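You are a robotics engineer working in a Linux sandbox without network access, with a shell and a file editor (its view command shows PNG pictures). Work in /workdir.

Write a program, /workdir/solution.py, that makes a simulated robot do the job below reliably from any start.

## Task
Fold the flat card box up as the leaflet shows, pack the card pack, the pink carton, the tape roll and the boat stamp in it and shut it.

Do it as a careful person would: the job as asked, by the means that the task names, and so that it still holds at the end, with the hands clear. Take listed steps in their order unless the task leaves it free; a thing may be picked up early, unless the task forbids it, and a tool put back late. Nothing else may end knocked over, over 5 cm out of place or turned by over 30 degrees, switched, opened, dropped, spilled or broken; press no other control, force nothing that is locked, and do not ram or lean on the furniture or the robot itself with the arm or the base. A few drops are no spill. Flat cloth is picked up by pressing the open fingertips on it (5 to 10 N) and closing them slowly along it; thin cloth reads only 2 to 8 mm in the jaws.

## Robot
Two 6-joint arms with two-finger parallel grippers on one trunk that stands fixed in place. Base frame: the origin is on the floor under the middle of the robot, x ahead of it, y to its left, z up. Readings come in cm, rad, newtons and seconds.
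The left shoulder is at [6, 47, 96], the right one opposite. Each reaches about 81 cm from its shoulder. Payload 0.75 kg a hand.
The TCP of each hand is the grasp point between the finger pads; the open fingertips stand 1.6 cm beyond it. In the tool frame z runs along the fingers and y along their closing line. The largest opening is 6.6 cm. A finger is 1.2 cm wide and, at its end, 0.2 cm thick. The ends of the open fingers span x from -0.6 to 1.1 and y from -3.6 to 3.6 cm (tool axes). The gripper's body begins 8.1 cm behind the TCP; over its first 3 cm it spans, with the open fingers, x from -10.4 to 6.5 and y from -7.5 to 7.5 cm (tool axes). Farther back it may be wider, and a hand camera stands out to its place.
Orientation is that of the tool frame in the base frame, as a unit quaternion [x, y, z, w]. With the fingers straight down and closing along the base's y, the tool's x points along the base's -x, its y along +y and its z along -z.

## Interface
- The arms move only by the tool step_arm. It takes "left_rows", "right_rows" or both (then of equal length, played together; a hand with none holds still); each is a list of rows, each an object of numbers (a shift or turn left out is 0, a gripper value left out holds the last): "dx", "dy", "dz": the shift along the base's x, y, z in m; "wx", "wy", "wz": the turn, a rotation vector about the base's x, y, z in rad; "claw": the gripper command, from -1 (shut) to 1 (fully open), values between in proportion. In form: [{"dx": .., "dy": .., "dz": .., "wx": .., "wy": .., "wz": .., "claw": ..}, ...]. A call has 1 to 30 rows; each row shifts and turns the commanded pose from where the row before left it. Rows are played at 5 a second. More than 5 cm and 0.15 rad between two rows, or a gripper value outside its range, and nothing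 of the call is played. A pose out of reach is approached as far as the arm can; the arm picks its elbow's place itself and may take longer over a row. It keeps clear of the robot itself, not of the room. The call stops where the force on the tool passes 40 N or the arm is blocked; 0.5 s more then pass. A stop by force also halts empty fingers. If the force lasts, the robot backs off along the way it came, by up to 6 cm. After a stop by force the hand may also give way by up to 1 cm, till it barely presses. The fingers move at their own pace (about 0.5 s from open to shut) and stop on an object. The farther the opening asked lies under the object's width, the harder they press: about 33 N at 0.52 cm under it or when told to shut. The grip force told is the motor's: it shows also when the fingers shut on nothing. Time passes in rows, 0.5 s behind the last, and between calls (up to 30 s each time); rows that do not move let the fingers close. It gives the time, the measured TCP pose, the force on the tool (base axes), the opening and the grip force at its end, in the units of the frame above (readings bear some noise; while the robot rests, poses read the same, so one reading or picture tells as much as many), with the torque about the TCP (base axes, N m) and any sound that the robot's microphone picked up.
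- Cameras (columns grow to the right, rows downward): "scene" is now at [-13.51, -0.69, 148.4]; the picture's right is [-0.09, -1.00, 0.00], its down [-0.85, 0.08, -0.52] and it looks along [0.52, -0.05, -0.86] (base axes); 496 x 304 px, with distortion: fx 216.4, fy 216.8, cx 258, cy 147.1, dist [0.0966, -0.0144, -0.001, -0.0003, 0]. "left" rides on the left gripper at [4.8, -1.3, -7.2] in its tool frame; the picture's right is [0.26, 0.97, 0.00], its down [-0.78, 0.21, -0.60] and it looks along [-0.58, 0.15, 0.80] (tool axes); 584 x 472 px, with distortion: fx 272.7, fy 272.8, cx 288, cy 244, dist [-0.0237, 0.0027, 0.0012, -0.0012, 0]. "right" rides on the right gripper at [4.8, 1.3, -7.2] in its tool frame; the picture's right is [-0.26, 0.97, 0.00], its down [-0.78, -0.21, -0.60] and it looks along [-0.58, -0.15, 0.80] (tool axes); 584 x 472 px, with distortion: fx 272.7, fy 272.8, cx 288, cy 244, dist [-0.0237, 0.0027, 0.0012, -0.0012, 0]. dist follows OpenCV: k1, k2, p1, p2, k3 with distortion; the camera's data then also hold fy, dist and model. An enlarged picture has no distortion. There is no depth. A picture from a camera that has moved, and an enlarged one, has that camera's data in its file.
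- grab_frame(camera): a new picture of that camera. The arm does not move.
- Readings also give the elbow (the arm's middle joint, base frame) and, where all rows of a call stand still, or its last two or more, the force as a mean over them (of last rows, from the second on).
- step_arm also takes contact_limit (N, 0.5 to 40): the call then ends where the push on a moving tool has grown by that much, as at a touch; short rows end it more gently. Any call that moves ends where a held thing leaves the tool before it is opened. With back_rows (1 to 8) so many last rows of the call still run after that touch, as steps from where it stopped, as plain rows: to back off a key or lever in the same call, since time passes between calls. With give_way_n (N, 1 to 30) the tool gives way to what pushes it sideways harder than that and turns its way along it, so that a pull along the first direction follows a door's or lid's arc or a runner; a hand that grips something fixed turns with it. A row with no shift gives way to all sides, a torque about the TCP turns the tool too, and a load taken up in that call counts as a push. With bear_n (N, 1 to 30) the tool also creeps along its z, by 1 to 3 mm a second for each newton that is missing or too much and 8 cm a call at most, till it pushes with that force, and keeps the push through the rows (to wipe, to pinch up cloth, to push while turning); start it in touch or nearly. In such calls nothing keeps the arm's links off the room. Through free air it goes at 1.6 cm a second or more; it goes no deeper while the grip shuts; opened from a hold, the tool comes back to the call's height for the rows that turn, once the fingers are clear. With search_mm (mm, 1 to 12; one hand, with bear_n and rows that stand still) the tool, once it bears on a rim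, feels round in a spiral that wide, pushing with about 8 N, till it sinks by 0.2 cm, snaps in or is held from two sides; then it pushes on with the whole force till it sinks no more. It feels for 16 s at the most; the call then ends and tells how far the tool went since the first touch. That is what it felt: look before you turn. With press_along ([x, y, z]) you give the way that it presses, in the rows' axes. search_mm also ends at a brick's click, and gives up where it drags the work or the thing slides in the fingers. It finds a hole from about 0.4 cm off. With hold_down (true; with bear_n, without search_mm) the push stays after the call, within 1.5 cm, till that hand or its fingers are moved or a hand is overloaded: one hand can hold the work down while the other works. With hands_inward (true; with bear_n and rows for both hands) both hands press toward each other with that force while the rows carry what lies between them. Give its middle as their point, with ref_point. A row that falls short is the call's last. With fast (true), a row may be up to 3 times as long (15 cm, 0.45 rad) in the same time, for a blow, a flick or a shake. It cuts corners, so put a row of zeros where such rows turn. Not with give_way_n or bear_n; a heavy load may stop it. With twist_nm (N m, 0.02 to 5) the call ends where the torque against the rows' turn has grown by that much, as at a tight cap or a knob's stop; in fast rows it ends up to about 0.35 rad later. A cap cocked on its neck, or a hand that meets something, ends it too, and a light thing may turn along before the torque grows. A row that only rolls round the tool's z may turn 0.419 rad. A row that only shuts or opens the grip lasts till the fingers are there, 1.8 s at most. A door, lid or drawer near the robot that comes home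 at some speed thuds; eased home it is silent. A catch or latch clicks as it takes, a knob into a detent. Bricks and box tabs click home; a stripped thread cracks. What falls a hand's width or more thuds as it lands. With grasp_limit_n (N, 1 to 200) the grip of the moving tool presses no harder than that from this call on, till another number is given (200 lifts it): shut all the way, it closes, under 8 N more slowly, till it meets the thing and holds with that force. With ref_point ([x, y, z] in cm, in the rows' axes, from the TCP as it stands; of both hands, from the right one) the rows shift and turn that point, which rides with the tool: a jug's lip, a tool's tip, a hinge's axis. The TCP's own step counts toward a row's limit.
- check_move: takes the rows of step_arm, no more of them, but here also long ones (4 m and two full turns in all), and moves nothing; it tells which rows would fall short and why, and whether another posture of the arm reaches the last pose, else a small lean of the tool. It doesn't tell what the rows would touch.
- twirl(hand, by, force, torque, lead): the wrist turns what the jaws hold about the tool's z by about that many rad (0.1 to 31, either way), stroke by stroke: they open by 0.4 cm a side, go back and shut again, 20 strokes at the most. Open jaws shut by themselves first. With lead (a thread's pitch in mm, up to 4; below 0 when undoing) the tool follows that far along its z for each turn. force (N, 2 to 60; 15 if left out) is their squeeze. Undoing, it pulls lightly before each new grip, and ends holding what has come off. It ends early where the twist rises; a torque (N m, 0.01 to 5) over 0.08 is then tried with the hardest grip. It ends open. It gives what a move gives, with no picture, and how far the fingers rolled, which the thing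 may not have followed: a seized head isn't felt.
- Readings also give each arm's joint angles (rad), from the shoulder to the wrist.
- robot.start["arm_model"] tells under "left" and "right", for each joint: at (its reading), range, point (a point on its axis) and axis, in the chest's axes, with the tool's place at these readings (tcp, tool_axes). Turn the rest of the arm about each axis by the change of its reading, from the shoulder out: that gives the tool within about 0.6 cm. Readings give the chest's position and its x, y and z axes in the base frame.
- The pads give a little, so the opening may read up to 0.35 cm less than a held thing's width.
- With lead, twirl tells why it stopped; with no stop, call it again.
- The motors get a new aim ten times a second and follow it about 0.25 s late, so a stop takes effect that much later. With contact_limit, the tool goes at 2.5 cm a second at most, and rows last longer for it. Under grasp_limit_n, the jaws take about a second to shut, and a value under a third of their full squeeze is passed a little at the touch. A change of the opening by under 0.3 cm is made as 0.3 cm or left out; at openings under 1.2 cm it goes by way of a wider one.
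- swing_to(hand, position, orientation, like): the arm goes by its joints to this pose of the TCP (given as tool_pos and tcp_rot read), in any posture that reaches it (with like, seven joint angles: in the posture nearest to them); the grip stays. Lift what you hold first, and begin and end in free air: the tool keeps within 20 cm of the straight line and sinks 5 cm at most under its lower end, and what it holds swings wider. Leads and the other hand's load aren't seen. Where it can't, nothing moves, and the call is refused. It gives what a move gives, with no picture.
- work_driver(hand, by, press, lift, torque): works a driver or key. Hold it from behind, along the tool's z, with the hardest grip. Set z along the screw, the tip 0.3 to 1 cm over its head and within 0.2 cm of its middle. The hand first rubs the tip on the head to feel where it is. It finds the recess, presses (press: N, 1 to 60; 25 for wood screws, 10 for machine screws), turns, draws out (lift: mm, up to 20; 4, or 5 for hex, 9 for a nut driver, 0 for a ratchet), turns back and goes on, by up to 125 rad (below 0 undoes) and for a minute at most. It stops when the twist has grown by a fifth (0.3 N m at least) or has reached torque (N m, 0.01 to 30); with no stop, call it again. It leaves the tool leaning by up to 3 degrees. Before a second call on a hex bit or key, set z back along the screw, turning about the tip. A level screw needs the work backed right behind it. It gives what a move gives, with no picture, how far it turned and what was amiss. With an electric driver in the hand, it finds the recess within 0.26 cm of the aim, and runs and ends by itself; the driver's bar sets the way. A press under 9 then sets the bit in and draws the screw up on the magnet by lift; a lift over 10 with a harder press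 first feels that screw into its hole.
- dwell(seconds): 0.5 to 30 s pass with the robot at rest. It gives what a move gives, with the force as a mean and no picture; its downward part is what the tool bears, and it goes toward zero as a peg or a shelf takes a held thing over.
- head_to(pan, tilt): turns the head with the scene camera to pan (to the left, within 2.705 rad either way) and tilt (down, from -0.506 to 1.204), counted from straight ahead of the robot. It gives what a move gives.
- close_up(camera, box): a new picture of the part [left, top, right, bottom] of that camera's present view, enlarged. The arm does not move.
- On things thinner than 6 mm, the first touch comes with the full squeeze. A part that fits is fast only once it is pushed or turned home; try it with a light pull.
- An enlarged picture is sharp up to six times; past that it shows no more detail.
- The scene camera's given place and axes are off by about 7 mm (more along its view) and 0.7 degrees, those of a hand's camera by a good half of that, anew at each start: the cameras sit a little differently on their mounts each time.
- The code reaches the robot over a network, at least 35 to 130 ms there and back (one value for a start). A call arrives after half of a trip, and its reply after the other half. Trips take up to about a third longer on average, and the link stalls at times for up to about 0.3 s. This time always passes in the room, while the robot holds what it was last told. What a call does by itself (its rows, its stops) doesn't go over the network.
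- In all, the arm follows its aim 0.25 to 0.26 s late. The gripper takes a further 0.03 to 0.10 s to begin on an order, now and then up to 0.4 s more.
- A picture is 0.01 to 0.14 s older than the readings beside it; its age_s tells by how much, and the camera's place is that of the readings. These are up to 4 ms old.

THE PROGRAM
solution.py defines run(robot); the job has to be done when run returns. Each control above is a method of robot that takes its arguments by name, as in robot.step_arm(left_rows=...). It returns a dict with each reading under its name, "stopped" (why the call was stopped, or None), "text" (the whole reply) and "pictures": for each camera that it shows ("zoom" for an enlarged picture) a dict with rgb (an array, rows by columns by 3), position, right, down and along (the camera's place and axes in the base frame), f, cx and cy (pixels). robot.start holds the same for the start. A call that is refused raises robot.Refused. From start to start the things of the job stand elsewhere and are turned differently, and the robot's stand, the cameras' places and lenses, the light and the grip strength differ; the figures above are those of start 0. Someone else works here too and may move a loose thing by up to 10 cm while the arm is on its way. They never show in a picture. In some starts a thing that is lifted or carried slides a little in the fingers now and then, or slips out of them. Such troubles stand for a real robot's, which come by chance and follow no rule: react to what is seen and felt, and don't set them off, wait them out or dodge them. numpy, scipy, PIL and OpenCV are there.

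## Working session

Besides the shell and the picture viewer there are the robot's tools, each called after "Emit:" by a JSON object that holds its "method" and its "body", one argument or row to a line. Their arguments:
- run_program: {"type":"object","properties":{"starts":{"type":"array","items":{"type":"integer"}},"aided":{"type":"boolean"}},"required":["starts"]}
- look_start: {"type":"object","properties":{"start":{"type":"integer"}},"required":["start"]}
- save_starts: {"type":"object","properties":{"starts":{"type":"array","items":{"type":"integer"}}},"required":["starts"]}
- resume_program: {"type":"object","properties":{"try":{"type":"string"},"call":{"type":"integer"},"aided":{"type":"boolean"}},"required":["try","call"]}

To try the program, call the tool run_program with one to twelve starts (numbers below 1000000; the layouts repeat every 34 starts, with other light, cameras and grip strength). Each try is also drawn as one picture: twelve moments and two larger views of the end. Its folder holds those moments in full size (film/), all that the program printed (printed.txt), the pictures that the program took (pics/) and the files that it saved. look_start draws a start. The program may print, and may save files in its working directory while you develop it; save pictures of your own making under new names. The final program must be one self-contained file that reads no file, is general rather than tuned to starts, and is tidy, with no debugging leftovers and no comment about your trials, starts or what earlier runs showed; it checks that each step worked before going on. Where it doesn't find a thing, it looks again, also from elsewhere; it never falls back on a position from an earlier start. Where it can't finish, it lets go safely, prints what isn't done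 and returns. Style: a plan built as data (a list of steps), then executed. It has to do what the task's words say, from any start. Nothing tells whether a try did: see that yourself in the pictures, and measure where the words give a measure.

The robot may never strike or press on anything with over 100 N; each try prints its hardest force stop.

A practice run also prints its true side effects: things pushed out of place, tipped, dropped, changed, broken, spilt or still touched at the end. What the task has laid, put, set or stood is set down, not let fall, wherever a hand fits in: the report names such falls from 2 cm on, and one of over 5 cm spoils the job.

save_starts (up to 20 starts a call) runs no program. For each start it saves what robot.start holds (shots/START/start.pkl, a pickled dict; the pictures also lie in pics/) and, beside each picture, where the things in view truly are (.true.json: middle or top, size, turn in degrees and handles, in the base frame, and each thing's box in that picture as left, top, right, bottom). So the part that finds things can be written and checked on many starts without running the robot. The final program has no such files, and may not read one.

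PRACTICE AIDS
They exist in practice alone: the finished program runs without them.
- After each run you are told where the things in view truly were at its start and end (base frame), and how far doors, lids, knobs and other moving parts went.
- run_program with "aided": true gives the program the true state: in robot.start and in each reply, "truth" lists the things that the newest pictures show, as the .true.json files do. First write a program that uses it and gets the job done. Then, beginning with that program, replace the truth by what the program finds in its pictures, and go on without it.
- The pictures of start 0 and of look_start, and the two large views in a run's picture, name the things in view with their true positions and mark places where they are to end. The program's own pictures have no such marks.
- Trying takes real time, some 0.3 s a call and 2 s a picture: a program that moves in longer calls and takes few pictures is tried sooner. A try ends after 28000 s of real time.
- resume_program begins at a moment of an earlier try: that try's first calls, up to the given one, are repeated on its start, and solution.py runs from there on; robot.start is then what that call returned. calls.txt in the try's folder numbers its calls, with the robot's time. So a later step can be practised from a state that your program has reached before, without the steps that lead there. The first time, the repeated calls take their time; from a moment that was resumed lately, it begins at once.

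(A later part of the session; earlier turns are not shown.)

```bash
cd /workdir; cat dev/fold.py dev/main.py
```

```text
# ---------------------------------------------------------------- strokes: the poses of a hand, given the box

def grip_pose(box, name, along, reach, width, skew, flip, off=0.0):
    """Jaws about a panel, the tips `reach` from its crease and `off` to its outer side."""
    c, out, normal = box.hinge(name)
    axis = cross(out, normal)
    F = about(axis, box.angles[name])
    R = F @ about(normal, skew) @ frame(-out, normal * flip)
    return at(c + axis * along + F @ (out * reach - normal * off), R, width)


def backed(pose, by):
    return shifted(pose, -by * pose[1][:, 2])


def pin_stroke(box, name):
    def make(u, v, tilt, toward, spin):
        return [at(box.point(name, u, v, CARD / 2), leaning(heading(spin), heading(toward) * tilt))]
    return make


def pin_settings(spots):
    leans = [(0, 0)] + [(tilt, toward) for tilt in (15, 30) for toward in range(0, 360, 45)]
    return [(cost + tilt / 150, (u, v, tilt, toward, spin))
            for cost, u, v in spots for tilt, toward in leans for spin in range(0, 360, 45)]


def skews(limit, step=10):
    return [(abs(skew) / 100, (skew, flip)) for skew in range(-limit, limit + 1, step) for flip in (1, -1)]


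def start_stroke(box):
    """Take the overhanging right front ear in the jaws and turn the right side up by it."""
    def make(skew, flip):
        def pose(angle, width, off=0.0):
            return grip_pose(box.folded({"right side": angle}), "right side", 9.0, 1.6, width, skew, flip, off)
        return [backed(pose(45, 6, 2), 4), pose(45, 6, 2), pose(45, 2.5, 0.6), pose(45, 0)] + \
               [pose(angle, 0) for angle in (60, 75, 90, 100, 85, 70, 52)] + [pose(52, 3), backed(pose(52, 3), 5)]
    return make


def wall_stroke(name, along, boxes, reach=2.0):
    """Take a wall in the jaws, lead it through these states of the box and let go."""
    def make(skew, flip):
        def pose(box, width):
            low = np.clip((75 - box.angles[name]) / 25, 0, 1)
            return grip_pose(box, name, along, reach, width, skew, flip, -0.33 if name == "front wall" else -0.22 * low * width)
        return [backed(pose(boxes[0], 3), 4), pose(boxes[0], 3)] + [pose(box, 0) for box in boxes] + \
               [pose(boxes[-1], 2), backed(pose(boxes[-1], 2), 5)]
    return make


def hinged(box, name, by):
    """The box with that panel left where it is and all the rest turned up about its crease."""
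    c, out, normal = box.hinge(name)
    F = about(cross(out, normal), -by)
    return Box(c + F @ (box.middle - c), F @ box.axes, dict(box.angles, **{name: box.angles[name] + by}))


def press_stroke(box, name, length):
    """One finger pad pushes a raised panel over, and its tip lays it flat."""
    c, out, normal = box.hinge(name)
    axis, start = cross(out, normal), box.angles[name] - 8

    def make(along, first, last, skew, flip):
        def pose(angle):
            lean = np.interp(angle, [45, 110], [first, last])
            L, F = about(axis, -lean), about(axis, angle)
            way = L @ -normal if angle < 90 - lean else F @ -out
            edge = c + axis * along + F @ (out * length - normal * CARD / 2)
            point = edge + way * min(np.interp(angle, [40, 70], [1.3, 0.9]), (edge[2] - TABLE - 0.45) / max(0.1, -way[2]))
            return at(point, L @ about(out, skew) @ frame(-normal, out * flip), 4.0, flip)
        poses = [pose(angle) for angle in np.linspace(start, 136, int((136 - start) / 12) + 2)]
        return [shifted(poses[0], out * 1.2)] + poses
    return make


def ear_stroke(box, name):
    """One fingertip drags an ear round, low down so that the side wall stays up; then the jaws pinch the two together.

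    A front ear is pinched only part of the way and let back, so that it will lean on the front wall.
    """
    crease, out = PANELS[name][1:3]
    inward, out, up = box.axes @ (-np.sign(crease[0]), 0, 0), box.axes @ out, box.axes[:, 2]
    foot, radius = box.point("floor", np.sign(crease[0]) * HALF_U, crease[1]), 4.1 if "front" in name else 3.4
    spin, partly = cross(out, inward), "front" in name and VARIANT[0]

    def make(skew, last, flip):
        def pose(angle):
            late, F = np.interp(angle, [48, 90], [0, 1]), about(spin, np.clip(angle, -25, 25))
            R = leaning(inward * flip, (1 - late) * F @ (skew * out - 31 * inward) + late * (skew * out - last * inward))
            width = np.interp(angle, [45, 90], [0, 6])
            height = max(np.interp(angle, [0, 90], [1.1, 1.5]), 1.1 + width * flip * R[2, 1])
            return at(foot + radius * about(spin, angle) @ out + up * height, R, width, flip)
        first, end = min(box.angles[name], 100) - 30, 112 if partly else 130
        poses = [pose(angle) for angle in np.linspace(first, end, int((end - first) / 15) + 2)]
        R = poses[-1][1]
        if partly:
            back = [at(foot + radius * about(spin, angle) @ out + up * height, R, 6.0, flip) for angle, height in ((105, 1.6), (58, 1.2))]
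            return poses + [at(foot - out * 2.0 + inward * 1.35 + up * 2.0, R, 3.0)] + back + [shifted(back[-1], up * 5)]
        return poses + [at(foot - out * 3.0 + inward * 0.3 + up * height, R, width) for height, width in ((1.6, 3.5), (1.6, 0.0), (1.6, 2.0), (6.6, 2.0))]
    return make


FRONT = ("front wall", "wall top", "inner wall")
# The wall's top is creased first, while the wall lies flat: a wall that stood up straight would push the ears in.
HEM = [(12, 8, 6), (15, 26, 10), (14, 45, 12), (6, 68, 12), (2, 86, 12), (0, 100, 12), (0, 70, 6), (0, 45, 3)]
HOIST = [(3, 66, 5), (20, 66, 5), (40, 57, 4), (54, 50, 2), (42, 52, 3), (30, 53, 3)]
ROLL = [(38, 62, 5), (50, 70, 7), (63, 74, 8), (73, 77, 9), (81, 79, 10), (86, 82, 12), (87, 85, 14), (88, 85, 19), (88, 86, 30), (88, 88, 42), (88, 88, 54)]


def front_at(box, angles):
    return box.folded(dict(zip(FRONT, angles)))


def front_axes(box, lean, skew, flip):
    """Tool axes with the jaws across the front wall and the fingers pointing down and into the box."""
    U, V, W = box.axes.T
    return about(U, lean) @ about(V, skew) @ frame(-W, V * flip)


def hem_stroke(box):
    """The shut fingers get under the overhanging inner wall and push it up and over."""
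    now = [box.angles[name] for name in FRONT]

    def make(u, first, skew, flip):
        def pose(angles):
            total, bent = sum(angles), front_at(box, angles)
            lean = np.interp(total, [26, 55, 75, 85], [first, 24, 14, 8])
            R, edge = front_axes(box, lean, skew, flip), bent.point("inner wall", u, -15.85, -CARD / 2)
            if total < 110 - lean:      # the card's edge lies on the finger's slanting back
                return at(edge + np.interp(total, [55, 85], [1.5, 1.8]) * R[:, 2] - 0.5 * flip * R[:, 1], R)
            return at(edge + 1.7 * bent.place("inner wall")[0][:, 1], R)
        poses, off = [pose(now)] + [pose(angles) for angles in HEM if sum(angles) > min(sum(now) + 8, 47)], -2.5 * box.axes[:, 1]
        return [shifted(poses[0], off)] + poses + [shifted(poses[-1], off / 2)]
    return make


def hoist_stroke(box):
    """Take the slanting inner wall in the jaws and lift the front wall by it."""
    def make(along, skew, flip):
        def pose(state, width):
            return grip_pose(state, "inner wall", along, 2.2, width, skew, flip)
        last = pose(front_at(box, HOIST[-1]), 3)
        return [backed(pose(box, 3), 4), pose(box, 3), pose(box, 0)] + [pose(front_at(box, angles), 0) for angles in HOIST] + [last, backed(last, 4)]
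    return make


def roll_stroke(box):
    """One finger pushes the inner wall over and down into the box; then the jaws pinch it to the front wall, low down."""
    V, now = box.axes[:, 1], [box.angles[name] for name in FRONT]

    def make(u, last, skew, flip):
        def pose(angles):
            total, bent = sum(angles), front_at(box, angles)
            inset = np.interp(total, [140, 185, 192, 204, 218, 230], [1.7, 1.1, 0.95, 0.85, 0.6, 0.3])
            point = bent.point("inner wall", u, -15.85 + inset, -CARD / 2)
            R = front_axes(box, np.interp(total, [120, 160, 190], [27, last, 0]), skew, flip)
            return at(point, R, np.interp(total, [120, 170, 185, 192, 204, 218, 230], [0, 5.8, 5.4, 4.5, 4.2, 4.0, 3.6]), flip)

        def span(wall, width):
            """The jaws span a wall that is rolled already, the outer finger on its face."""
            point = box.folded({"front wall": wall}).point("front wall", u, -HALF_V - 3.1, -CARD / 2)
            return at(point, front_axes(box, 20, skew, flip), width, -flip)

        if now[1] + now[2] > 80:
            wide = shifted(span(now[0], OPEN), -V * 1.2)
            poses = [backed(wide, 4), wide] + [span(angle, OPEN) for angle in np.linspace(now[0], 88, 3)]
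            poses += [backed(span(88, OPEN), 0.3), backed(span(88, 4.1), 0.3)] + [pose(angles) for angles in ROLL[-3:]]
        else:
            poses = [shifted(pose(now), -V * 2.5), pose(now)] + [pose(angles) for angles in ROLL if sum(angles) > sum(now) + 8]
        return poses + [at(box.point("floor", u, v, 0.5), poses[-1][1], width) for v, width in ((-5.5, 3.0), (-5.95, 2.0), (-6.35, 0.0))]
    return make


def click_stroke(box):
    """The lower fingertip of the slightly open jaws comes down on the front wall's top; the second pose is where it strives to."""
    def make(u, tilt, toward, spin):
        R = leaning(heading(box.yaw + spin), heading(box.yaw + toward) * tilt)
        return [at(box.point("floor", u, -6.45, WALL + height), R, 1.2, -np.sign(R[2, 1])) for height in (0.35, -1.0)]
    return make


def tipped(box, by):
    """The box tipped forward over the foot of its front wall."""
    F, foot = about(box.axes[:, 0], by), box.point("floor", 0, -HALF_V)
    return Box(foot + F @ (box.middle - foot), F @ box.axes, box.angles)


def lift_stroke(box, first):
    """Take the raised lid's end in the jaws and stand the back wall up by it, pulling so that the lid stays straight."""
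    def make(along, skew, flip):
        def pose(angle, width, pull=0.0):
            return grip_pose(box.folded({"back wall": angle, "lid": 0}), "lid", along, 10.3 + pull, width, skew, flip)
        return [backed(pose(first, OPEN), 9), pose(first, OPEN), pose(first + 4, 0)] + \
               [pose(angle, 0, 0.7) for angle in (first + 10, 75, 88, 99)] + [pose(angle, 0, 0.3) for angle in (80, 65, 50)] + \
               [pose(50, 3), backed(pose(50, 3), 7)]
    return make


def bend_stroke(box, name, last):
    """Take a wing or the flap of the lid in the jaws, turn it about its crease and let it spring back."""
    def make(along, skew, flip, lid):
        def pose(angle, width):
            back = box.angles["back wall"] + lid * np.clip(angle / last, 0, 1)
            return grip_pose(box.folded({name: angle, "back wall": back}), name, along, 1.8, width, skew, flip)
        first, rest = box.angles[name], 0.565 * last - 2
        return [backed(pose(first, 4), 6), pose(first, 4)] + [pose(angle, 0) for angle in np.linspace(first, last, 8)] + \
               [pose(angle, 0) for angle in np.linspace(last, rest, 4)[1:]] + [pose(rest, 2), backed(pose(rest, 2), 6)]
    return make


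def pinch_stroke(box, name):
    """One finger lies behind the lid, the other on the rim of a wing or the flap: shutting, they crease it sharply."""
    def make(along, skew, flip, behind, upright):
        lift = max(0, upright - box.angles["back wall"] - box.angles["lid"])

        def pose(angle, wider, raised=1.0):
            c, out, normal = box.folded({key: box.angles[key] + raised * lift / 2 for key in ("back wall", "lid")}).hinge(name)
            axis = cross(out, normal)
            back = c + axis * along - out * behind - normal * CARD / 2
            span = c + axis * along + about(axis, angle) @ (out * 3.45 - normal * CARD / 2) - back
            tilt = np.degrees(np.arctan2(span @ out, span @ normal)) - 8 * np.cos(np.radians(skew))
            F = about(axis, -max(0, tilt - (1 - raised) * lift * (name == "lid flap")))
            R, width = F @ about(normal, skew) @ frame(-out, normal * flip), np.clip(span @ F @ normal + wider, 0, OPEN)
            return at(back - F @ normal * max(0, wider) / 2 * (1 - raised * (lift > 0)), R, width, -flip)
        first = box.angles[name]
        last = pose(175, -1)
        return [backed(pose(first, 1.4, 0), 6), pose(first, 1.4, 0), pose(first, 1.0, 0.5), pose(first, 0.6)] + \
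               [pose(angle, -0.3) for angle in np.linspace(first + 5, 160, 7)] + [last, last] + \
               [pose(angle, 0) for angle in (160, 145, 130, 115, 100)] + [pose(90, 1.2, 0.5), backed(pose(90, 1.2, 0.5), 6)]
    return make


TUCK = [(63, 60), (64, 76), (65, 92), (66, 104), (68, 112), (72, 112), (76, 110)]


def shut_stroke(box):
    """The shut fingers push the lid up and over. Then the jaws open: one finger stays on the lid, one backs the back wall."""
    U, V, W = box.axes.T
    back, lid = box.angles["back wall"], box.angles["lid"]

    def make(u, skew, flip):
        def axes(lean):
            return about(U, -lean) @ frame(-W, V * flip) @ about((0, 1, 0), skew)

        def push(back, lid, off=0.0):
            total = back + lid
            bent, v = box.folded({"back wall": back, "lid": lid}), 10.98 + np.interp(total, [70, 110], [10.3, 7.5])
            point = bent.point("lid", u, v, -np.interp(total, [45, 75], [1.3, 0.2]) - off)
            return at(point, axes(np.interp(total, [110, 150], [50, 15])))

        def straddle(lid, behind=CARD / 2, below=0.9):
            slope = np.radians(90 - lid)
            lean = slope + np.arcsin((CARD / 2 - behind * np.sin(slope) + below * np.cos(slope)) / OPEN)
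            return at(box.point("floor", u, HALF_V + behind, WALL - below), axes(np.degrees(lean)), OPEN, flip)

        totals = [total for total in range(50, 151, 10) if total > back + lid + 4]
        backs = np.interp(totals, [back + lid, 115, 130], [back, 80, 90])
        first = push(back, lid, 1.2)
        return [backed(first, 6), first] + [push(b, total - b) for b, total in zip(backs, totals)] + \
               [straddle(62, 0.9, -1.5), straddle(62, 1.0, 0.7)] + [straddle(lid) for lid, _ in TUCK + [(80, 0), (86, 0)]]
    return make


def tuck_stroke(box):
    """The fingertips first bear on the front wall's top, then push the flap in behind it."""
    U, V, W = box.axes.T

    def make(u, lean, skew, flip):
        R = about(U, lean) @ about(V, skew) @ frame(-W, V * flip)

        def pose(lid, flap, off=0.0):
            bent = box.folded({"back wall": 90, "lid": lid, "lid flap": max(flap, box.angles["lid flap"])})
            return at(bent.point("lid flap", u, 25.5, -CARD / 2 - 0.1 - off), R)
        hold = at(box.point("floor", u, -6.25, WALL + CARD / 2), R, 1.2, flip)
        return [hold, backed(hold, 5), pose(*TUCK[0], 1.5)] + [pose(*angles) for angles in TUCK]
    return make


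# ---------------------------------------------------------------- the plan

# Where the box stands for a step: its middle's distance from the table's edge and along it, and its yaw from the edge.
Station = namedtuple("Station", "inset along yaw play")
EAR_OVER_EDGE = Station(7.8, 19.0, -7, 1.0)
SIDES_ON_TABLE = Station(12.0, 19.5, -5, 2.0)
SQUARE = Station(15.5, 21.0, -10, 2.0)
ASKEW = Station(19.0, 19.0, 86, 2.0)
FRONT_OVER_EDGE = Station(10.5, 23.5, 23, 1.5)
FACING = Station(11.5, 23.3, 28, 2.5)

NEAR_BY = [(a, b, c) for a in (-2, 2) for b in (-4, 0, 4) for c in (-12, 0, 12)]

# `shapes` are the angles that a step may leave, the wanted ones first; `check` tells whether it has worked.
Step = namedtuple("Step", "what station action arguments shapes loose check")
SIDES, LID = ("right side", "left side"), ("back wall", "lid")
SPRUNG = [dict(zip(FRONT, angles)) for angles in ((50, 42, 62), (48, 48, 5))]
HEMMED = [dict(zip(FRONT, angles)) for angles in ((1, 52, 3), (20, 20, 1))]
SHUT = [dict(zip(LID + ("lid flap",), angles)) for angles in ((88, 89, 89), (77, 54, 70), (46, 45, 60), (46, 20, 55))]


def reached(**least):
    return lambda bot: all(bot.box.angles[name.replace("_", " ")] > angle for name, angle in least.items())


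def folding(what, station, action, side, name, rest, least, loose, *more):
    return Step(f"{what} the {name}", station, action, (side, name, *more), [{name: rest}], loose + (name,), reached(**{name: least}))


def standing(side):
    name, ears = side + " side", (side + " front ear", side + " back ear")
    return Step("stand up the " + name, SQUARE, press_side, (side, name), [{name: 82, **dict.fromkeys(ears, -30)}], SIDES + ears, reached(**{name: 72}))


def packing(name):
    return Step(f"pack the {name}", FACING, pack, (name,), [{}], (), lambda bot: name in bot.done)


def lid_down(least):
    return lambda bot: bot.box.angles["back wall"] > 82 and bot.box.angles["back wall"] + bot.box.angles["lid"] > least


PLAN = [
    Step("lift the right side", EAR_OVER_EDGE, start_side, (), [{"right side": 50}], SIDES[:1], reached(right_side=35)),
    Step("lift the left side", SIDES_ON_TABLE, start_left_side, (), [{"left side": 25}], SIDES, reached(left_side=13)),
    *map(standing, ("right", "left")),
    folding("fold in", SQUARE, fold_ear, "right", "right front ear", 80, 58, SIDES),
    folding("fold in", SQUARE, fold_ear, "left", "left back ear", 90, 72, SIDES),
    folding("fold in", ASKEW, fold_ear, "right", "left front ear", 80, 58, SIDES),
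    folding("fold in", ASKEW, fold_ear, "left", "right back ear", 90, 72, SIDES),
    Step("crease the front wall's top", FRONT_OVER_EDGE, hem_front, (), HEMMED, FRONT, lambda bot: sum(bot.box.angles[name] for name in FRONT) > 40),
    Step("lift the front wall", FRONT_OVER_EDGE, hoist_front, (), [{"front wall": 25}], FRONT, reached(front_wall=14)),
    Step("roll the front wall and lock its tabs", FRONT_OVER_EDGE, roll_front, (), [ROLLED] + SPRUNG,
         ("front wall", "inner wall") + SIDES, lambda bot: bot.clicks >= 2 and bot.box.angles["front wall"] > 70),
    Step("raise the back wall", FACING, raise_back, (), [{"back wall": 29, "lid": 19}], LID, reached(back_wall=18)),
    folding("bend", FACING, bend, "left", "left lid wing", 68, 50, LID, 130),
    folding("bend", FACING, bend, "left", "right lid wing", 68, 50, LID, 130),
    folding("crease", FACING, crease, "left", "left lid wing", 92, 82, LID),
    folding("crease", FACING, crease, "left", "right lid wing", 92, 82, LID),
    folding("bend", FACING, bend, "left", "lid flap", 58, 45, LID, 120),
    Step("draw the board with the goods nearer", FACING, fetch_board, (), [{}], (), lambda bot: board_reach(bot, bot.board.foot) < 55),
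    *map(packing, GOODS),
    Step("put the board back", None, return_board, (), [{}], (), board_is_home),
    Step("shut the lid", FACING, shut, (), SHUT, LID + ("lid flap",), lid_down(168)),
    Step("press the lid home", None, press_lid, (), [{"back wall": 90, "lid": 90}], LID, lambda bot: "lid" in bot.done and lid_down(175)(bot)),
]


def effort(bot, step, box):
    """What a step would cost with the box standing so."""
    try:
        return next(step.action(bot, box, *step.arguments))
    except Trouble:
        return np.inf


def best_stand(bot, step):
    """The box at the step's station, or near it where the hands have more room; and what the step costs there."""
    along, (inset, place, yaw, _) = cross(bot.inward, UP), step.station
    best, least = None, (np.inf, np.inf)
    for far, more in ((0, [(0, 0, 0)]), (0.1, np.r_[np.diag((2, 2.5, 10)), -np.diag((2, 2.5, 10))]), (0.2, NEAR_BY)):
        if least[0] < far + 0.45:
            break
        for a, b, c in more:
            middle = bot.inward * (bot.edge + inset + a * (step.station is not EAR_OVER_EDGE)) + along * (place + b) + UP * (TABLE + CARD / 2)
            box = fitted_in(bot, bot.box.moved(middle, np.degrees(np.arctan2(along[1], along[0])) + yaw + c))
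            cost = effort(bot, step, box)
            if best is None or cost + far < least[0]:
                best, least = box, (cost + far, cost)
    return best, least[1]


def bring(bot, step):
    """Move the box to where the step can be done."""
    for _ in range(7):
        box, (goal, cost) = bot.box, best_stand(bot, step)
        off = max(np.linalg.norm(goal.middle - box.middle), abs(wrapped(goal.yaw - box.yaw)) / 4)
        if off < 0.7 or off < step.station.play and effort(bot, step, box) < max(0.6, cost + 0.2):
            return
        log('  bring', goal.middle[:2], round(goal.yaw), 'cost %.2f' % cost)  # dbg
        attempt(bot, carry if max(box.angles[name] for name in SIDES) > 35 else slide, goal)
        look(bot, [goal, box], SIDES)
        note_room(bot)


def work(bot, step):
    """An action first yields what it will cost, and then goes on to do its work."""
    list(step.action(bot, bot.box, *step.arguments))


def attempt(bot, action, *arguments):
    """Do something; if it goes wrong, get the hands clear and say what happened."""
    try:
        action(bot, *arguments)
    except (Trouble, bot.robot.Refused) as trouble:
        print(f"Letting go: {trouble}.")
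        log('  TROUBLE', trouble)  # dbg
        let_go(bot)
        return False
    return True


def perform(bot, step, tries=4):
    for _ in range(tries):
        if step.check(bot):
            return
        log('STEP', step.what, bot.n)  # dbg
        if step.station:
            bring(bot, step)
        attempt(bot, work, step)
        look(bot, [bot.box.folded(shape) for shape in step.shapes] + [bot.box] * any(step.shapes), step.loose)
    if not step.check(bot):
        raise Trouble("it has failed again and again")


def run(robot):
    bot, left_to_do = Bot(robot, robot.start["arm_model"]), list(PLAN)
    try:
        if not any(attempt(bot, survey) for _ in range(3)):
            raise Trouble("the flat box can't be measured")
        while left_to_do:
            perform(bot, left_to_do[0])
            left_to_do.pop(0)
        print("The box is folded, packed and shut.")
    except (Trouble, robot.Refused) as trouble:
        let_go(bot)
        print(f"Stopped: {trouble}. Not done: " + "; ".join(step.what for step in left_to_do))
```

```bash
cd /workdir; cat dev/core.py dev/moves.py dev/dbg.py
```

```text
from collections import namedtuple
from contextlib import suppress

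import cv2
import numpy as np
from scipy.spatial.distance import cdist
from scipy.spatial.transform import Rotation

UP = np.array([0.0, 0.0, 1.0])
TABLE = 74.0                # height of the table top
DECK_X, DECK_Z = 17.5, 82.5  # front edge and top of the robot's own deck
TIP = 1.6                   # the fingertips stand this far beyond the TCP
OPEN = 6.6
STILL = [{"dx": 0.0}]
NOWHERE = np.array([[0.0, 0.0, 500.0]])


class Trouble(Exception):
    """A step could not be done as planned."""


def unit(v):
    v = np.asarray(v, float)
    return v / np.linalg.norm(v)


def turn(vector):
    return cv2.Rodrigues(np.asarray(vector, float))[0]


def rotvec(R):
    return Rotation.from_matrix(R).as_rotvec()


def about(axis, degrees):
    return turn(unit(axis) * np.radians(degrees))


def heading(degrees):
    return np.array([np.cos(np.radians(degrees)), np.sin(np.radians(degrees)), 0])


def wrapped(degrees, period=360):
    return (degrees + period / 2) % period - period / 2


def cross(a, b):
    return np.array([a[1] * b[2] - a[2] * b[1], a[2] * b[0] - a[0] * b[2], a[0] * b[1] - a[1] * b[0]])


def frame(z, y):
    """Tool axes with the fingers along z and the closing line as near to y as may be."""
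    z = unit(z)
    y = unit(np.asarray(y, float) - z * np.dot(y, z))
    return np.stack([cross(y, z), y, z], 1)


class Arm:
    """Closed-form kinematics, elbow up and wrist bent one way only.

    Joints: heading, upper arm's elevation, elbow bend, forearm roll, wrist bend, tool roll.
    `errors` holds the joints' offsets, then the shift and the tilt of the arm's foot.
    """
    LOW = np.array([-3.0, 0.165, 0.12, -3.0, 0.2, -3.0])
    HIGH = np.array([3.0, 2.9, 2.85, 3.0, 2.15, 3.0])
    STIFFNESS = np.array([250, 250, 280, 150, 200, 150])    # N m per rad

    def __init__(self, shoulder, lengths, errors=np.zeros(11)):
        self.upper, self.fore, self.hand = lengths
        self.offsets, self.shoulder, self.foot = errors[:6], shoulder + errors[6:9], turn(np.r_[errors[9:11], 0])

    @staticmethod
    def axes(heading, elevation):
        c, s, ce, se = np.cos(heading), np.sin(heading), np.cos(elevation), np.sin(elevation)
        return np.array([[ce * c, ce * s, se], [-s, c, 0], [-se * c, -se * s, ce]])

    def joints(self, p, R):
        _, y, z = R.T @ self.foot
        a, b, w = self.upper, self.fore, (p - self.shoulder) @ self.foot - z * self.hand
        d, heading, slope = np.linalg.norm(w), np.arctan2(w[1], w[0]), np.arctan2(w[2], np.hypot(w[0], w[1]))
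        up, down = np.arccos(np.clip([(a * a + d * d - b * b) / (2 * a * d), (b * b + d * d - a * a) / (2 * b * d)], -1, 1))
        f, s, n = self.axes(heading, slope - down)
        roll, bend = np.arctan2(z @ s, -z @ n), np.arccos(min(1.0, z @ f))
        pin = s * np.cos(roll) + n * np.sin(roll)
        return np.array([heading, slope + up, up + down, roll, bend, np.arctan2(cross(pin, y) @ z, pin @ y)]) - self.offsets

    def links(self, q):
        """Elbow, wrist, TCP and tool axes."""
        q = q + self.offsets
        elbow = self.shoulder + self.upper * self.foot @ self.axes(q[0], q[1])[0]
        f, s, n = self.axes(q[0], q[1] - q[2]) @ self.foot.T
        z = np.cos(q[4]) * f + np.sin(q[4]) * (s * np.sin(q[3]) - n * np.cos(q[3]))
        pin = s * np.cos(q[3]) + n * np.sin(q[3])
        y = pin * np.cos(q[5]) + cross(z, pin) * np.sin(q[5])
        wrist = elbow + self.fore * f
        return elbow, wrist, wrist + self.hand * z, np.array([cross(y, z), y, z]).T

    def pose(self, q):
        return self.links(q)[2:]

    def give(self, q, force):
        """How far (cm) the command has to lie beyond the fingertips for them to push with this force (N)."""
        def tips(q):
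            p, R = self.pose(q)
            return p + TIP * R[:, 2]
        J = np.array([(tips(q + d) - tips(q)) / 0.1 for d in np.eye(6) * 1e-3]).T
        return 100 * J @ (J.T @ force / self.STIFFNESS)

    def reined(self, pose):
        """The pose, drawn level toward the shoulder if it would stretch the arm too far."""
        p, R, width = pose
        w = p - R[:, 2] * self.hand - self.shoulder
        beyond = np.hypot(*w[:2]) - np.sqrt(max(0, (self.upper + self.fore - 1.0) ** 2 - w[2] ** 2))
        return p - max(0, beyond) * unit(w * (1, 1, 0)), R, width

    def slack(self, q):
        return min((q - self.LOW).min(), (self.HIGH - q).min())

    def balls(self, q, width):
        """Spheres (x, y, z, radius) round the gripper and forearm; the first two are the fingertips."""
        elbow, wrist, p, R = self.links(q)
        half = width / 2
        tool = np.array([(0, s * (half + y), z, r) for y, z, r in
                         ((0.3, 0.8, 0.6), (0.7, -1.2, 1.0), (1.2, -3.6, 1.6), (1.1, -6.3, 1.8)) for s in (-1, 1)]
                        + [(-0.3, y, -9.4, 2.3) for y in (-5.6, -2.8, 0, 2.8, 5.6)]
                        + [(-5, 0, -11, 2.2), (-8.3, 0, -10.6, 2.9), (5, 0, -8.3, 1.9), (6, 0, -11, 2.3),
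                           (0, 0, -13, 3), (0, 0, -17, 3)])
        tool[:, :3] = p + tool[:, :3] @ R.T
        return np.vstack([tool] + [np.r_[wrist + (elbow - wrist) * t, 3.5] for t in np.linspace(0, 1, 6)])


def between(way, step, swing):
    """Poses along straight legs through the waypoints (position, axes, opening)."""
    for (p, R, w), (goal, G, w1) in zip(way, way[1:]):
        shift, spin = goal - p, rotvec(G @ R.T)
        n = int(max(1, np.ceil(np.linalg.norm(shift) / step), np.ceil(np.linalg.norm(spin) / swing)))
        for t in np.arange(1, n + 1) / n:
            yield p + shift * t, turn(spin * t) @ R, w + (w1 - w) * t


class Hand:
    """One arm with its gripper.

    `motors` is the arm as it is read and commanded, `arm` as it truly stands.
    Commands lead the wanted pose by the joints' friction and sag, and by `push` against a resistance.
    """

    def __init__(self, bot, side, model):
        self.bot, self.side = bot, side
        points = np.vstack([model["point"][1::2], model["tcp"]]) + bot.last["chest position"]
        self.build = points[0], np.linalg.norm(np.diff(points, axis=0), axis=1)
        self.motors = self.arm = Arm(*self.build)
        self.errors = np.zeros(17)
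        self.sag = np.radians([0, 0.9, -0.5, 0, 0, 0])
        self.band = np.radians([0.15, 0.7, 0.35, 0.2, 0.25, 0.2])
        self.doubt = np.array([np.diag(np.radians([0.3, band]) ** 2) for band in (0.1, 0.25, 0.15, 0.1, 0.1, 0.1)])
        self.restart()
        self.learnt_at = self.q

    def correct(self, errors):
        """Take these errors of the arm (11) and of its camera's mount (6) into account from now on."""
        self.errors, self.arm = errors, Arm(*self.build, errors)
        self.aim = (*self.pose, self.aim[2])

    def restart(self):
        """Go on from the measured pose after a call that has moved the command by itself."""
        self.aim, self.play, self.push, self.lost = (*self.pose, self.opening), np.zeros(6), np.zeros(6), True
        self.command = self.motors.pose(self.q + self.sag)

    def resume(self):
        """Take the measured pose for the commanded one, so that the next move makes up for what is missing."""
        self.aim, self.lost = (*self.pose, self.aim[2]), True
        self.command = self.motors.pose(self.q + self.sag + self.band * self.play + self.push)

    @property
    def reading(self):
        last = self.bot.last
        return np.array(last[self.side + "_tool_pos"], float), Rotation.from_quat(last[self.side + "_tcp_rot"]).as_matrix()

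    @property
    def q(self):
        return self.motors.joints(*self.reading)

    @property
    def pose(self):
        return self.arm.pose(self.q)

    @property
    def balls(self):
        return self.arm.balls(self.q, self.opening)

    @property
    def opening(self):
        return self.bot.last[self.side + "_gripper_width"]

    @property
    def grip(self):
        return self.bot.last[self.side + "_finger_force"]

    @property
    def force(self):
        return np.array(self.bot.last[self.side + "_force"], float)

    def rows(self, poses):
        """The rows that lead through these poses; the hand takes it that they will be played."""
        q, (c, C), play, rows = self.arm.joints(*self.aim[:2]), self.command, self.play, []
        for p, R, width in poses:
            goal = self.arm.joints(p, R)
            if self.arm.slack(goal) < min(0, self.arm.slack(q)) - 0.05 or np.abs(goal - q).max() > 1.0:
                raise Trouble(f"the {self.side} arm can't get to {np.round(p)}")
            play, q = np.clip(play + (goal - q) / 0.002, -1, 1), goal
            a, A = self.motors.pose(q + self.band * play + self.sag + self.push)
            d = np.r_[(a - c) / 100, rotvec(A @ C.T)]
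            n = int(np.ceil(max(np.linalg.norm(d[:3]) / 0.049, np.linalg.norm(d[3:]) / 0.147, 1e-6)))
            row = dict(zip(("dx", "dy", "dz", "wx", "wy", "wz"), map(float, d / n)))
            rows += [dict(row, claw=float(np.clip(2 * width / OPEN - 1, -1, 1)))] * n
            c, C = a, A
        self.command, self.aim, self.play = (c, C), (p, R, width), play
        return rows

    def play_rows(self, poses, free):
        if free:
            self.push = np.zeros(6)
        rows = self.rows(poses)
        for i in range(0, len(rows), 30):
            stopped = self.bot.step({self: rows[i:i + 30]})
            if stopped:
                return stopped
        if free:
            self.learn()
        return None

    def learn(self):
        """Update sag and friction band of each joint from where a move through free air has ended."""
        q = self.q
        if self.lost or np.abs(self.motors.joints(*self.command) - q).max() > 0.1:
            self.command, self.lost = self.motors.pose(q + self.sag + self.band * self.play), False
        self.doubt[:, 0, 0] += np.radians(0.05 + 1.0 * np.abs(q - self.learnt_at).max()) ** 2
        h = np.c_[np.ones(6), self.play]
        gain = np.einsum("jab,jb->ja", self.doubt, h)
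        gain /= (gain * h).sum(1, keepdims=True) + np.radians(0.12) ** 2
        lead = self.motors.joints(*self.command) - q
        self.band = np.clip(self.band + gain[:, 1] * (lead - self.sag - self.band * self.play), 0, np.radians(1.3))
        self.sag = lead - self.band * self.play
        self.doubt -= np.einsum("ja,jb,jbc->jac", gain, h, self.doubt)
        self.aim, self.learnt_at = (*self.pose, self.aim[2]), q

    def move(self, way, step=3.0, swing=0.11, free=False):
        """Straight legs through the waypoints; returns why it was stopped, if it was."""
        return self.play_rows(between([self.aim] + list(way), step, swing), free)


class Bot:
    """The robot, and what it has found out about the room."""

    def __init__(self, robot, models):
        self.robot, self.last, self.clicks = robot, robot.start, 0
        self.hands = self.left, self.right = [Hand(self, side, models[side]) for side in ("left", "right")]
        self.wide, self.scene_shift, self.scene_turn = None, np.zeros(3), np.eye(3)
        self.inward, self.edge, self.things = UP, 0.0, NOWHERE
        self.box = self.board = self.board_home = None
        self.done = set()

    def other(self, hand):
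        return self.left if hand is self.right else self.right

    def call(self, name, **arguments):
        reply = getattr(self.robot, name)(**arguments)
        if "left_tool_pos" in reply:
            self.last = reply
        self.clicks += reply.get("text", "").count("click")
        return reply

    def step(self, rows, **options):
        """Play each hand's rows together; returns why they were cut short, if they were."""
        count = max(map(len, rows.values()))
        reply = self.call("step_arm", **{hand.side + "_rows": part + STILL * (count - len(part)) for hand, part in rows.items()}, **options)
        stopped = reply["stopped"] or next((key for key in reply if "out of reach" in key), None)
        if stopped or options:
            for hand in rows:
                hand.restart()
        return stopped


# ---------------------------------------------------------------- plain moves

PARK = {"left": np.array([29.0, 37.0, 96.0]), "right": np.array([28.0, -33.0, 96.0])}
WORK = np.array([35.0, 5.0, TABLE])      # the middle of the place where both hands reach


def natural(hand, point, spin=0.0, more=0.0):
    """Tool axes that lean toward the shoulder only as far as the reach needs, and so many degrees more."""
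    back = (hand.arm.shoulder - point) * (1, 1, 0)
    lean = np.clip((np.linalg.norm(back) - 55) * 2.6 + more, 0, 45)
    return leaning(about(UP, spin) @ cross(back, UP), unit(back) * lean)


def park(bot):
    """Both hands go out of the scene camera's way and turn their own cameras to the work; the higher one first, if it can."""
    def go(hand):
        place = PARK[hand.side]
        away = unit((place - WORK) * (1, 1, 0))
        if np.linalg.norm(hand.pose[0] - place) > 3:
            travel(hand, (place, leaning(cross(away, UP), away * 36), OPEN), bot.box)

    lower, higher = sorted(bot.hands, key=lambda hand: hand.pose[0][2])
    with suppress(Trouble):
        go(higher)
    go(lower)
    go(higher)


def lead(hand, way, step=0.8, free=False):
    """Follow the poses; where the opening changes much, the hand waits for its fingers."""
    poses, width = [], hand.aim[2]
    for pose in way:
        poses += [pose] * (3 if abs(pose[2] - width) > 1.4 else 1)
        width = pose[2]
    if hand.move(poses, step, 0.08, free):
        raise Trouble(f"the {hand.side} hand was stopped")


def seize(hand, way):
    """Follow the poses, the last of which shuts the jaws on card."""
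    lead(hand, way)
    if not 0.1 < hand.opening < 1.3:
        raise Trouble(f"the card isn't in the {hand.side} hand's jaws")


def nudge(hand, pose, rows=1):
    """Go to a pose while the jaws work on card, which may slip in them or keep the arm from going all the way."""
    for _ in range(3):
        stopped = hand.move([pose] * (3 if abs(pose[2] - hand.aim[2]) > 1.4 else rows), 0.9, 0.08)
        if not stopped:
            break
        if "held thing" not in stopped and "out of reach" not in stopped:
            raise Trouble(f"the {hand.side} hand was stopped")


def knead(hand, way, rows=2):
    """Follow the poses one by one, each from where the hand has truly got to."""
    for pose in way:
        nudge(hand, pose, rows)
        hand.resume()


def urge(hand, way, most=0.07):
    """Follow the poses against a resistance: the command runs ahead by what the hand falls short."""
    for pose in way:
        for _ in range(3):
            nudge(hand, pose)
            hand.push = np.clip(hand.push + 0.8 * (hand.arm.joints(*pose[:2]) - hand.q), -most, most)
            if np.linalg.norm(hand.pose[0] - pose[0]) < 0.45:
                break


def urge_both(bot, lefts, rights, most=0.07):
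    """As `urge`, for the two hands at once."""
    for goals in zip(lefts, rights):
        goals = dict(zip((bot.left, bot.right), goals))
        for _ in range(3):
            stopped = bot.step({hand: hand.rows(between([hand.aim, goal], 0.6, 0.06)) for hand, goal in goals.items()})
            if stopped and "held thing" not in stopped:
                raise Trouble("the hands were stopped")
            for hand, goal in goals.items():
                hand.push = np.clip(hand.push + 0.8 * (hand.arm.joints(*goal[:2]) - hand.q), -most, most)
            if all(np.linalg.norm(hand.pose[0] - goal[0]) < 0.3 for hand, goal in goals.items()):
                break


def ease(hand):
    """Take the push out of the command."""
    hand.push, hand.aim = np.zeros(6), (*hand.pose, hand.aim[2])


def settle(hand, pose):
    for _ in range(4):
        lead(hand, [pose], 1.0, True)
        if np.linalg.norm(hand.pose[0] - pose[0]) < 0.15:
            break


def hover(hand, pose, box, height=6.0):
    travel(hand, hand.arm.reined(shifted(pose, UP * height)), box)


def alight(hand, pose):
    lead(hand, [shifted(pose, UP * 2)], 3.0, True)
    settle(hand, pose)


def bear(hand, newtons, direction=-UP, **options):
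    """Creep on till the fingertips push that hard in this direction."""
    beyond = hand.arm.give(hand.q, direction * (newtons + 3))
    hand.bot.step({hand: STILL * 10}, bear_n=newtons, press_along=unit(beyond).tolist(), **options)
    hand.command = (hand.command[0] + beyond, hand.command[1])


def pin(hand, pose, newtons=14):
    """From above the pose, set the fingertips down and keep them pushing."""
    alight(hand, shifted(pose, UP * 0.6))
    bear(hand, newtons, hold_down=True)


def rise(hand, by=7.0, way=None):
    """Draw the hand off; card that has been caught on a finger may slip from it."""
    p, R = hand.pose
    way = unit(UP - R[:, 2]) if way is None else way
    poses = [(p + way * d, R, hand.aim[2]) for d in (0.1, 0.5, 1.2)] + [hand.arm.reined((p + way * by, R, hand.aim[2]))]
    if hand.move(poses, 3.0, 0.08, True):
        lead(hand, poses[-1:], 3.0, True)


def draw(bot, ways, newtons):
    """The hands bear on what lies under them and draw it over the table along their ways."""
    for hand, way in ways.items():
        alight(hand, shifted(way[0], UP * 0.6))

    def play(rows):
        if bot.step(rows, bear_n=newtons, press_along=[0, 0, -1]):
            raise Trouble("the hands were stopped")

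    play(dict.fromkeys(ways, STILL * 8))
    offs = {hand: hand.pose[0] - way[0][0] for hand, way in ways.items()}
    for first in (1, -1):
        play({hand: hand.rows([shifted(pose, offs[hand]) for pose in way[first:]]) for hand, way in ways.items()})
    for hand in ways:
        rise(hand)


def let_go(bot):
    """Whatever the hands are at: open them a little and draw them up and back, gripping ones first."""
    for hand in sorted(bot.hands, key=lambda hand: -hand.opening):
        p, R = hand.pose
        if p[2] < TABLE + 21:
            ease(hand)
            width, way = min(OPEN, hand.opening + 3), unit(UP - 2 * R[:, 2])
            for pose in [(p, R, width)] * 2 + [(p + way, R, width)] + [hand.arm.reined((p + way * d, R, width)) for d in (4, 8)]:
                with suppress(Trouble):
                    hand.move([pose, pose], 1.5)


import pickle, time, traceback
np.set_printoptions(precision=2, suppress=True, linewidth=200, legacy='1.25')
LOG=open('log.txt','w'); DATA=[]; TRUTH={}; FRESH=set(); T0=time.time(); VERBOSE=[0]; SPENT={}
def log(*a): print(*a,file=LOG,flush=True)
def note(r):
    if r.get('truth'): FRESH.clear()
    for t in r.get('truth') or []: n=t['name'].replace('flat card box ',''); TRUTH[n]=t; FRESH.add(n)
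_call=Bot.call; Bot.n=0
def call(self,name,**k):
    t=time.time(); r=_call(self,name,**k); note(r); self.n+=1; u=SPENT.setdefault(name,[0,0]); u[0]+=1; u[1]+=time.time()-t
    if r.get('stopped'): log('   STOP',self.n,r['stopped'][:90])
    for k_ in r:
        if 'allow' not in k_ and 'so far' not in k_ and 'heard' not in k_ and not k_.startswith(('left_','right_','chest','head','time','pict','text','truth','stopped')) and name=='step_arm': log('   KEY',self.n,k_[:40],str(r[k_])[:110])
    for line in r.get('text','').split('\n'):
        if 'heard' in line: log('   SOUND',self.n,line[:100])
    if name=='step_arm':
        DATA.append(dict(tag='move',n=self.n,truth=dict(TRUTH),stop=r.get('stopped'),hands={h.side:dict(aim=h.aim,pose=h.pose,w=h.opening,grip=h.grip,force=h.force) for h in self.hands if h.side+'_rows' in k},box=self.box and (self.box.middle,self.box.axes,self.box.angles)))
    return r
Bot.call=call
SHORT={k:''.join(w[0] for w in k.split()) for k in CREASES}; SHORT['lid']='lid'; SHORT['lid flap']='flap'
def pack_view(v): return dict(rgb=v.rgb.astype(np.uint8),clear=v.clear.copy(),f=v.f,centre=v.centre,position=v.position,axes=v.axes)
def keep_data(tag,data,box): DATA.append(dict(tag=tag,data=data,box=(box.middle,box.axes,box.angles),truth=dict(TRUTH)))
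def state(b):
    return dict(errors=[h.errors for h in b.hands],sag=[h.sag for h in b.hands],band=[h.band for h in b.hands],build=[h.build for h in b.hands],
        box=(b.box.middle,b.box.axes,b.box.angles),things=b.things,boards=[x and (x.foot,x.yaw) for x in (b.board,b.board_home)],
        plain={k:getattr(b,k) for k in ('scene_shift','scene_turn','inward','edge','clicks')},packed=sorted(b.done))
OFF=[None]
def note_look(b,views,guesses,loose,X):
    DATA.append(dict(tag='look',n=b.n,views=[pack_view(v) for v in views],guesses=[(g.middle,g.axes,g.angles) for g in guesses],loose=loose,box=(X.middle,X.axes,X.angles),truth=dict(TRUTH)))
    T=TRUTH.get('flat card box'); e=''
    if T: e='err %s %.0f'%(np.round((X.middle-T['centre'])[:2],1),wrapped(X.yaw-T['yaw']))+(' TILT %s'%T['tilt'] if T['tilt']>1 else '')
    ang=' '.join('%s:%d'%(SHORT[k],round(X.angles[k]))+('(%d)'%round(TRUTH[k]['now']) if k in TRUTH and abs(TRUTH[k]['now']-X.angles[k])>3.5 else '') for k in CREASES if k in loose or (k in TRUTH and abs(TRUTH[k]['now']-X.angles[k])>8))
    log('  look',b.n,'%.2f'%agreement(views,X),np.round(X.middle[:2],1),'%.0f'%X.yaw,e,ang)
def note_good(b,view,score,g):
    T=TRUTH.get(g.name); e='err %s %.0f'%(np.round(g.foot+UP*g.size[2]/2-T['centre'],1),wrapped(g.yaw-T['yaw'],90)) if T else ''
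    log('   good',b.n,g.name,'%.2f'%score,np.round(g.foot,1),round(g.yaw),e)
    if view: DATA.append(dict(tag='good',views=[pack_view(view)],truth=dict(TRUTH),name=g.name))
def shot(b):
    if VERBOSE[0]:
        v=scene(b,b.box.dots(),3); DATA.append(dict(tag='busy',n=b.n,views=[pack_view(v)],truth=dict(TRUTH)))
def work(b,step):
    for c in step.action(b,b.box,*step.arguments): log('   cost %.2f'%c,*(CHOSE if c else ()))
_perform=perform
def perform(b,step,*a):
    if 'LAST' in globals() and not 'N' in vars(b) and PLAN.index(step)>LAST or b.last['time_s']>4200: raise Trouble('dev stop')
    DATA.append(dict(tag='state',n=b.n,step=PLAN.index(step),state=state(b))); _perform(b,step,*a)
_run=run
def resume(robot,S,first,last):
    b=Bot(robot,MODEL); note(robot.start); b.n=b.N=N0
    for h,e,s,d,u in zip(b.hands,S['errors'],S['sag'],S['band'],S['build']):
        h.build=(np.array(u[0]),np.array(u[1])); h.motors=Arm(*h.build); h.sag,h.band=np.array(s),np.array(d); h.correct(np.array(e)); h.restart()
    b.box=Box(*S['box']); b.things=np.array(S['things']); b.board,b.board_home=[x and Good('board',*x) for x in S['boards']]; b.done=set(S['packed'])
    for k,v in S['plain'].items(): setattr(b,k,np.array(v) if isinstance(v,list) else v)
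    scene(b)
    if 'job' in globals(): return job(b)
    for step in PLAN[first:last]: perform(b,step)
def run(robot):
    try:
        if 'RESUME' in globals() and robot.start['time_s']>1: resume(robot,*RESUME)
        else: _run(robot)
    except Exception: log(traceback.format_exc()[-900:])
    finally:
        log('end',round(time.time()-T0),'cpu',round(time.process_time()),{k:(a,round(b)) for k,(a,b) in SPENT.items()}); pickle.dump(DATA,open('data.pkl','wb'))
MODEL={"left": {"point": [[6.0, 47.0, -4.81], [6.0, 47.0, 0.0], [6.0, 47.0, 0.0], [18.39, 34.64, 25.08], [32.44, 20.62, 22.64], [39.47, 13.61, 21.42], [39.38, 13.74, 10.95]], "tcp": [39.31, 13.86, 1.45]}, "right": {"point": [[6.0, -47.0, -4.8], [6.0, -47.0, 0.0], [6.0, -47.0, 0.0], [4.34, -45.46, 30.5], [18.59, -58.69, 25.8], [25.71, -65.31, 23.46], [25.54, -65.18, 12.98]], "tcp": [25.38, -65.07, 3.49]}}
```

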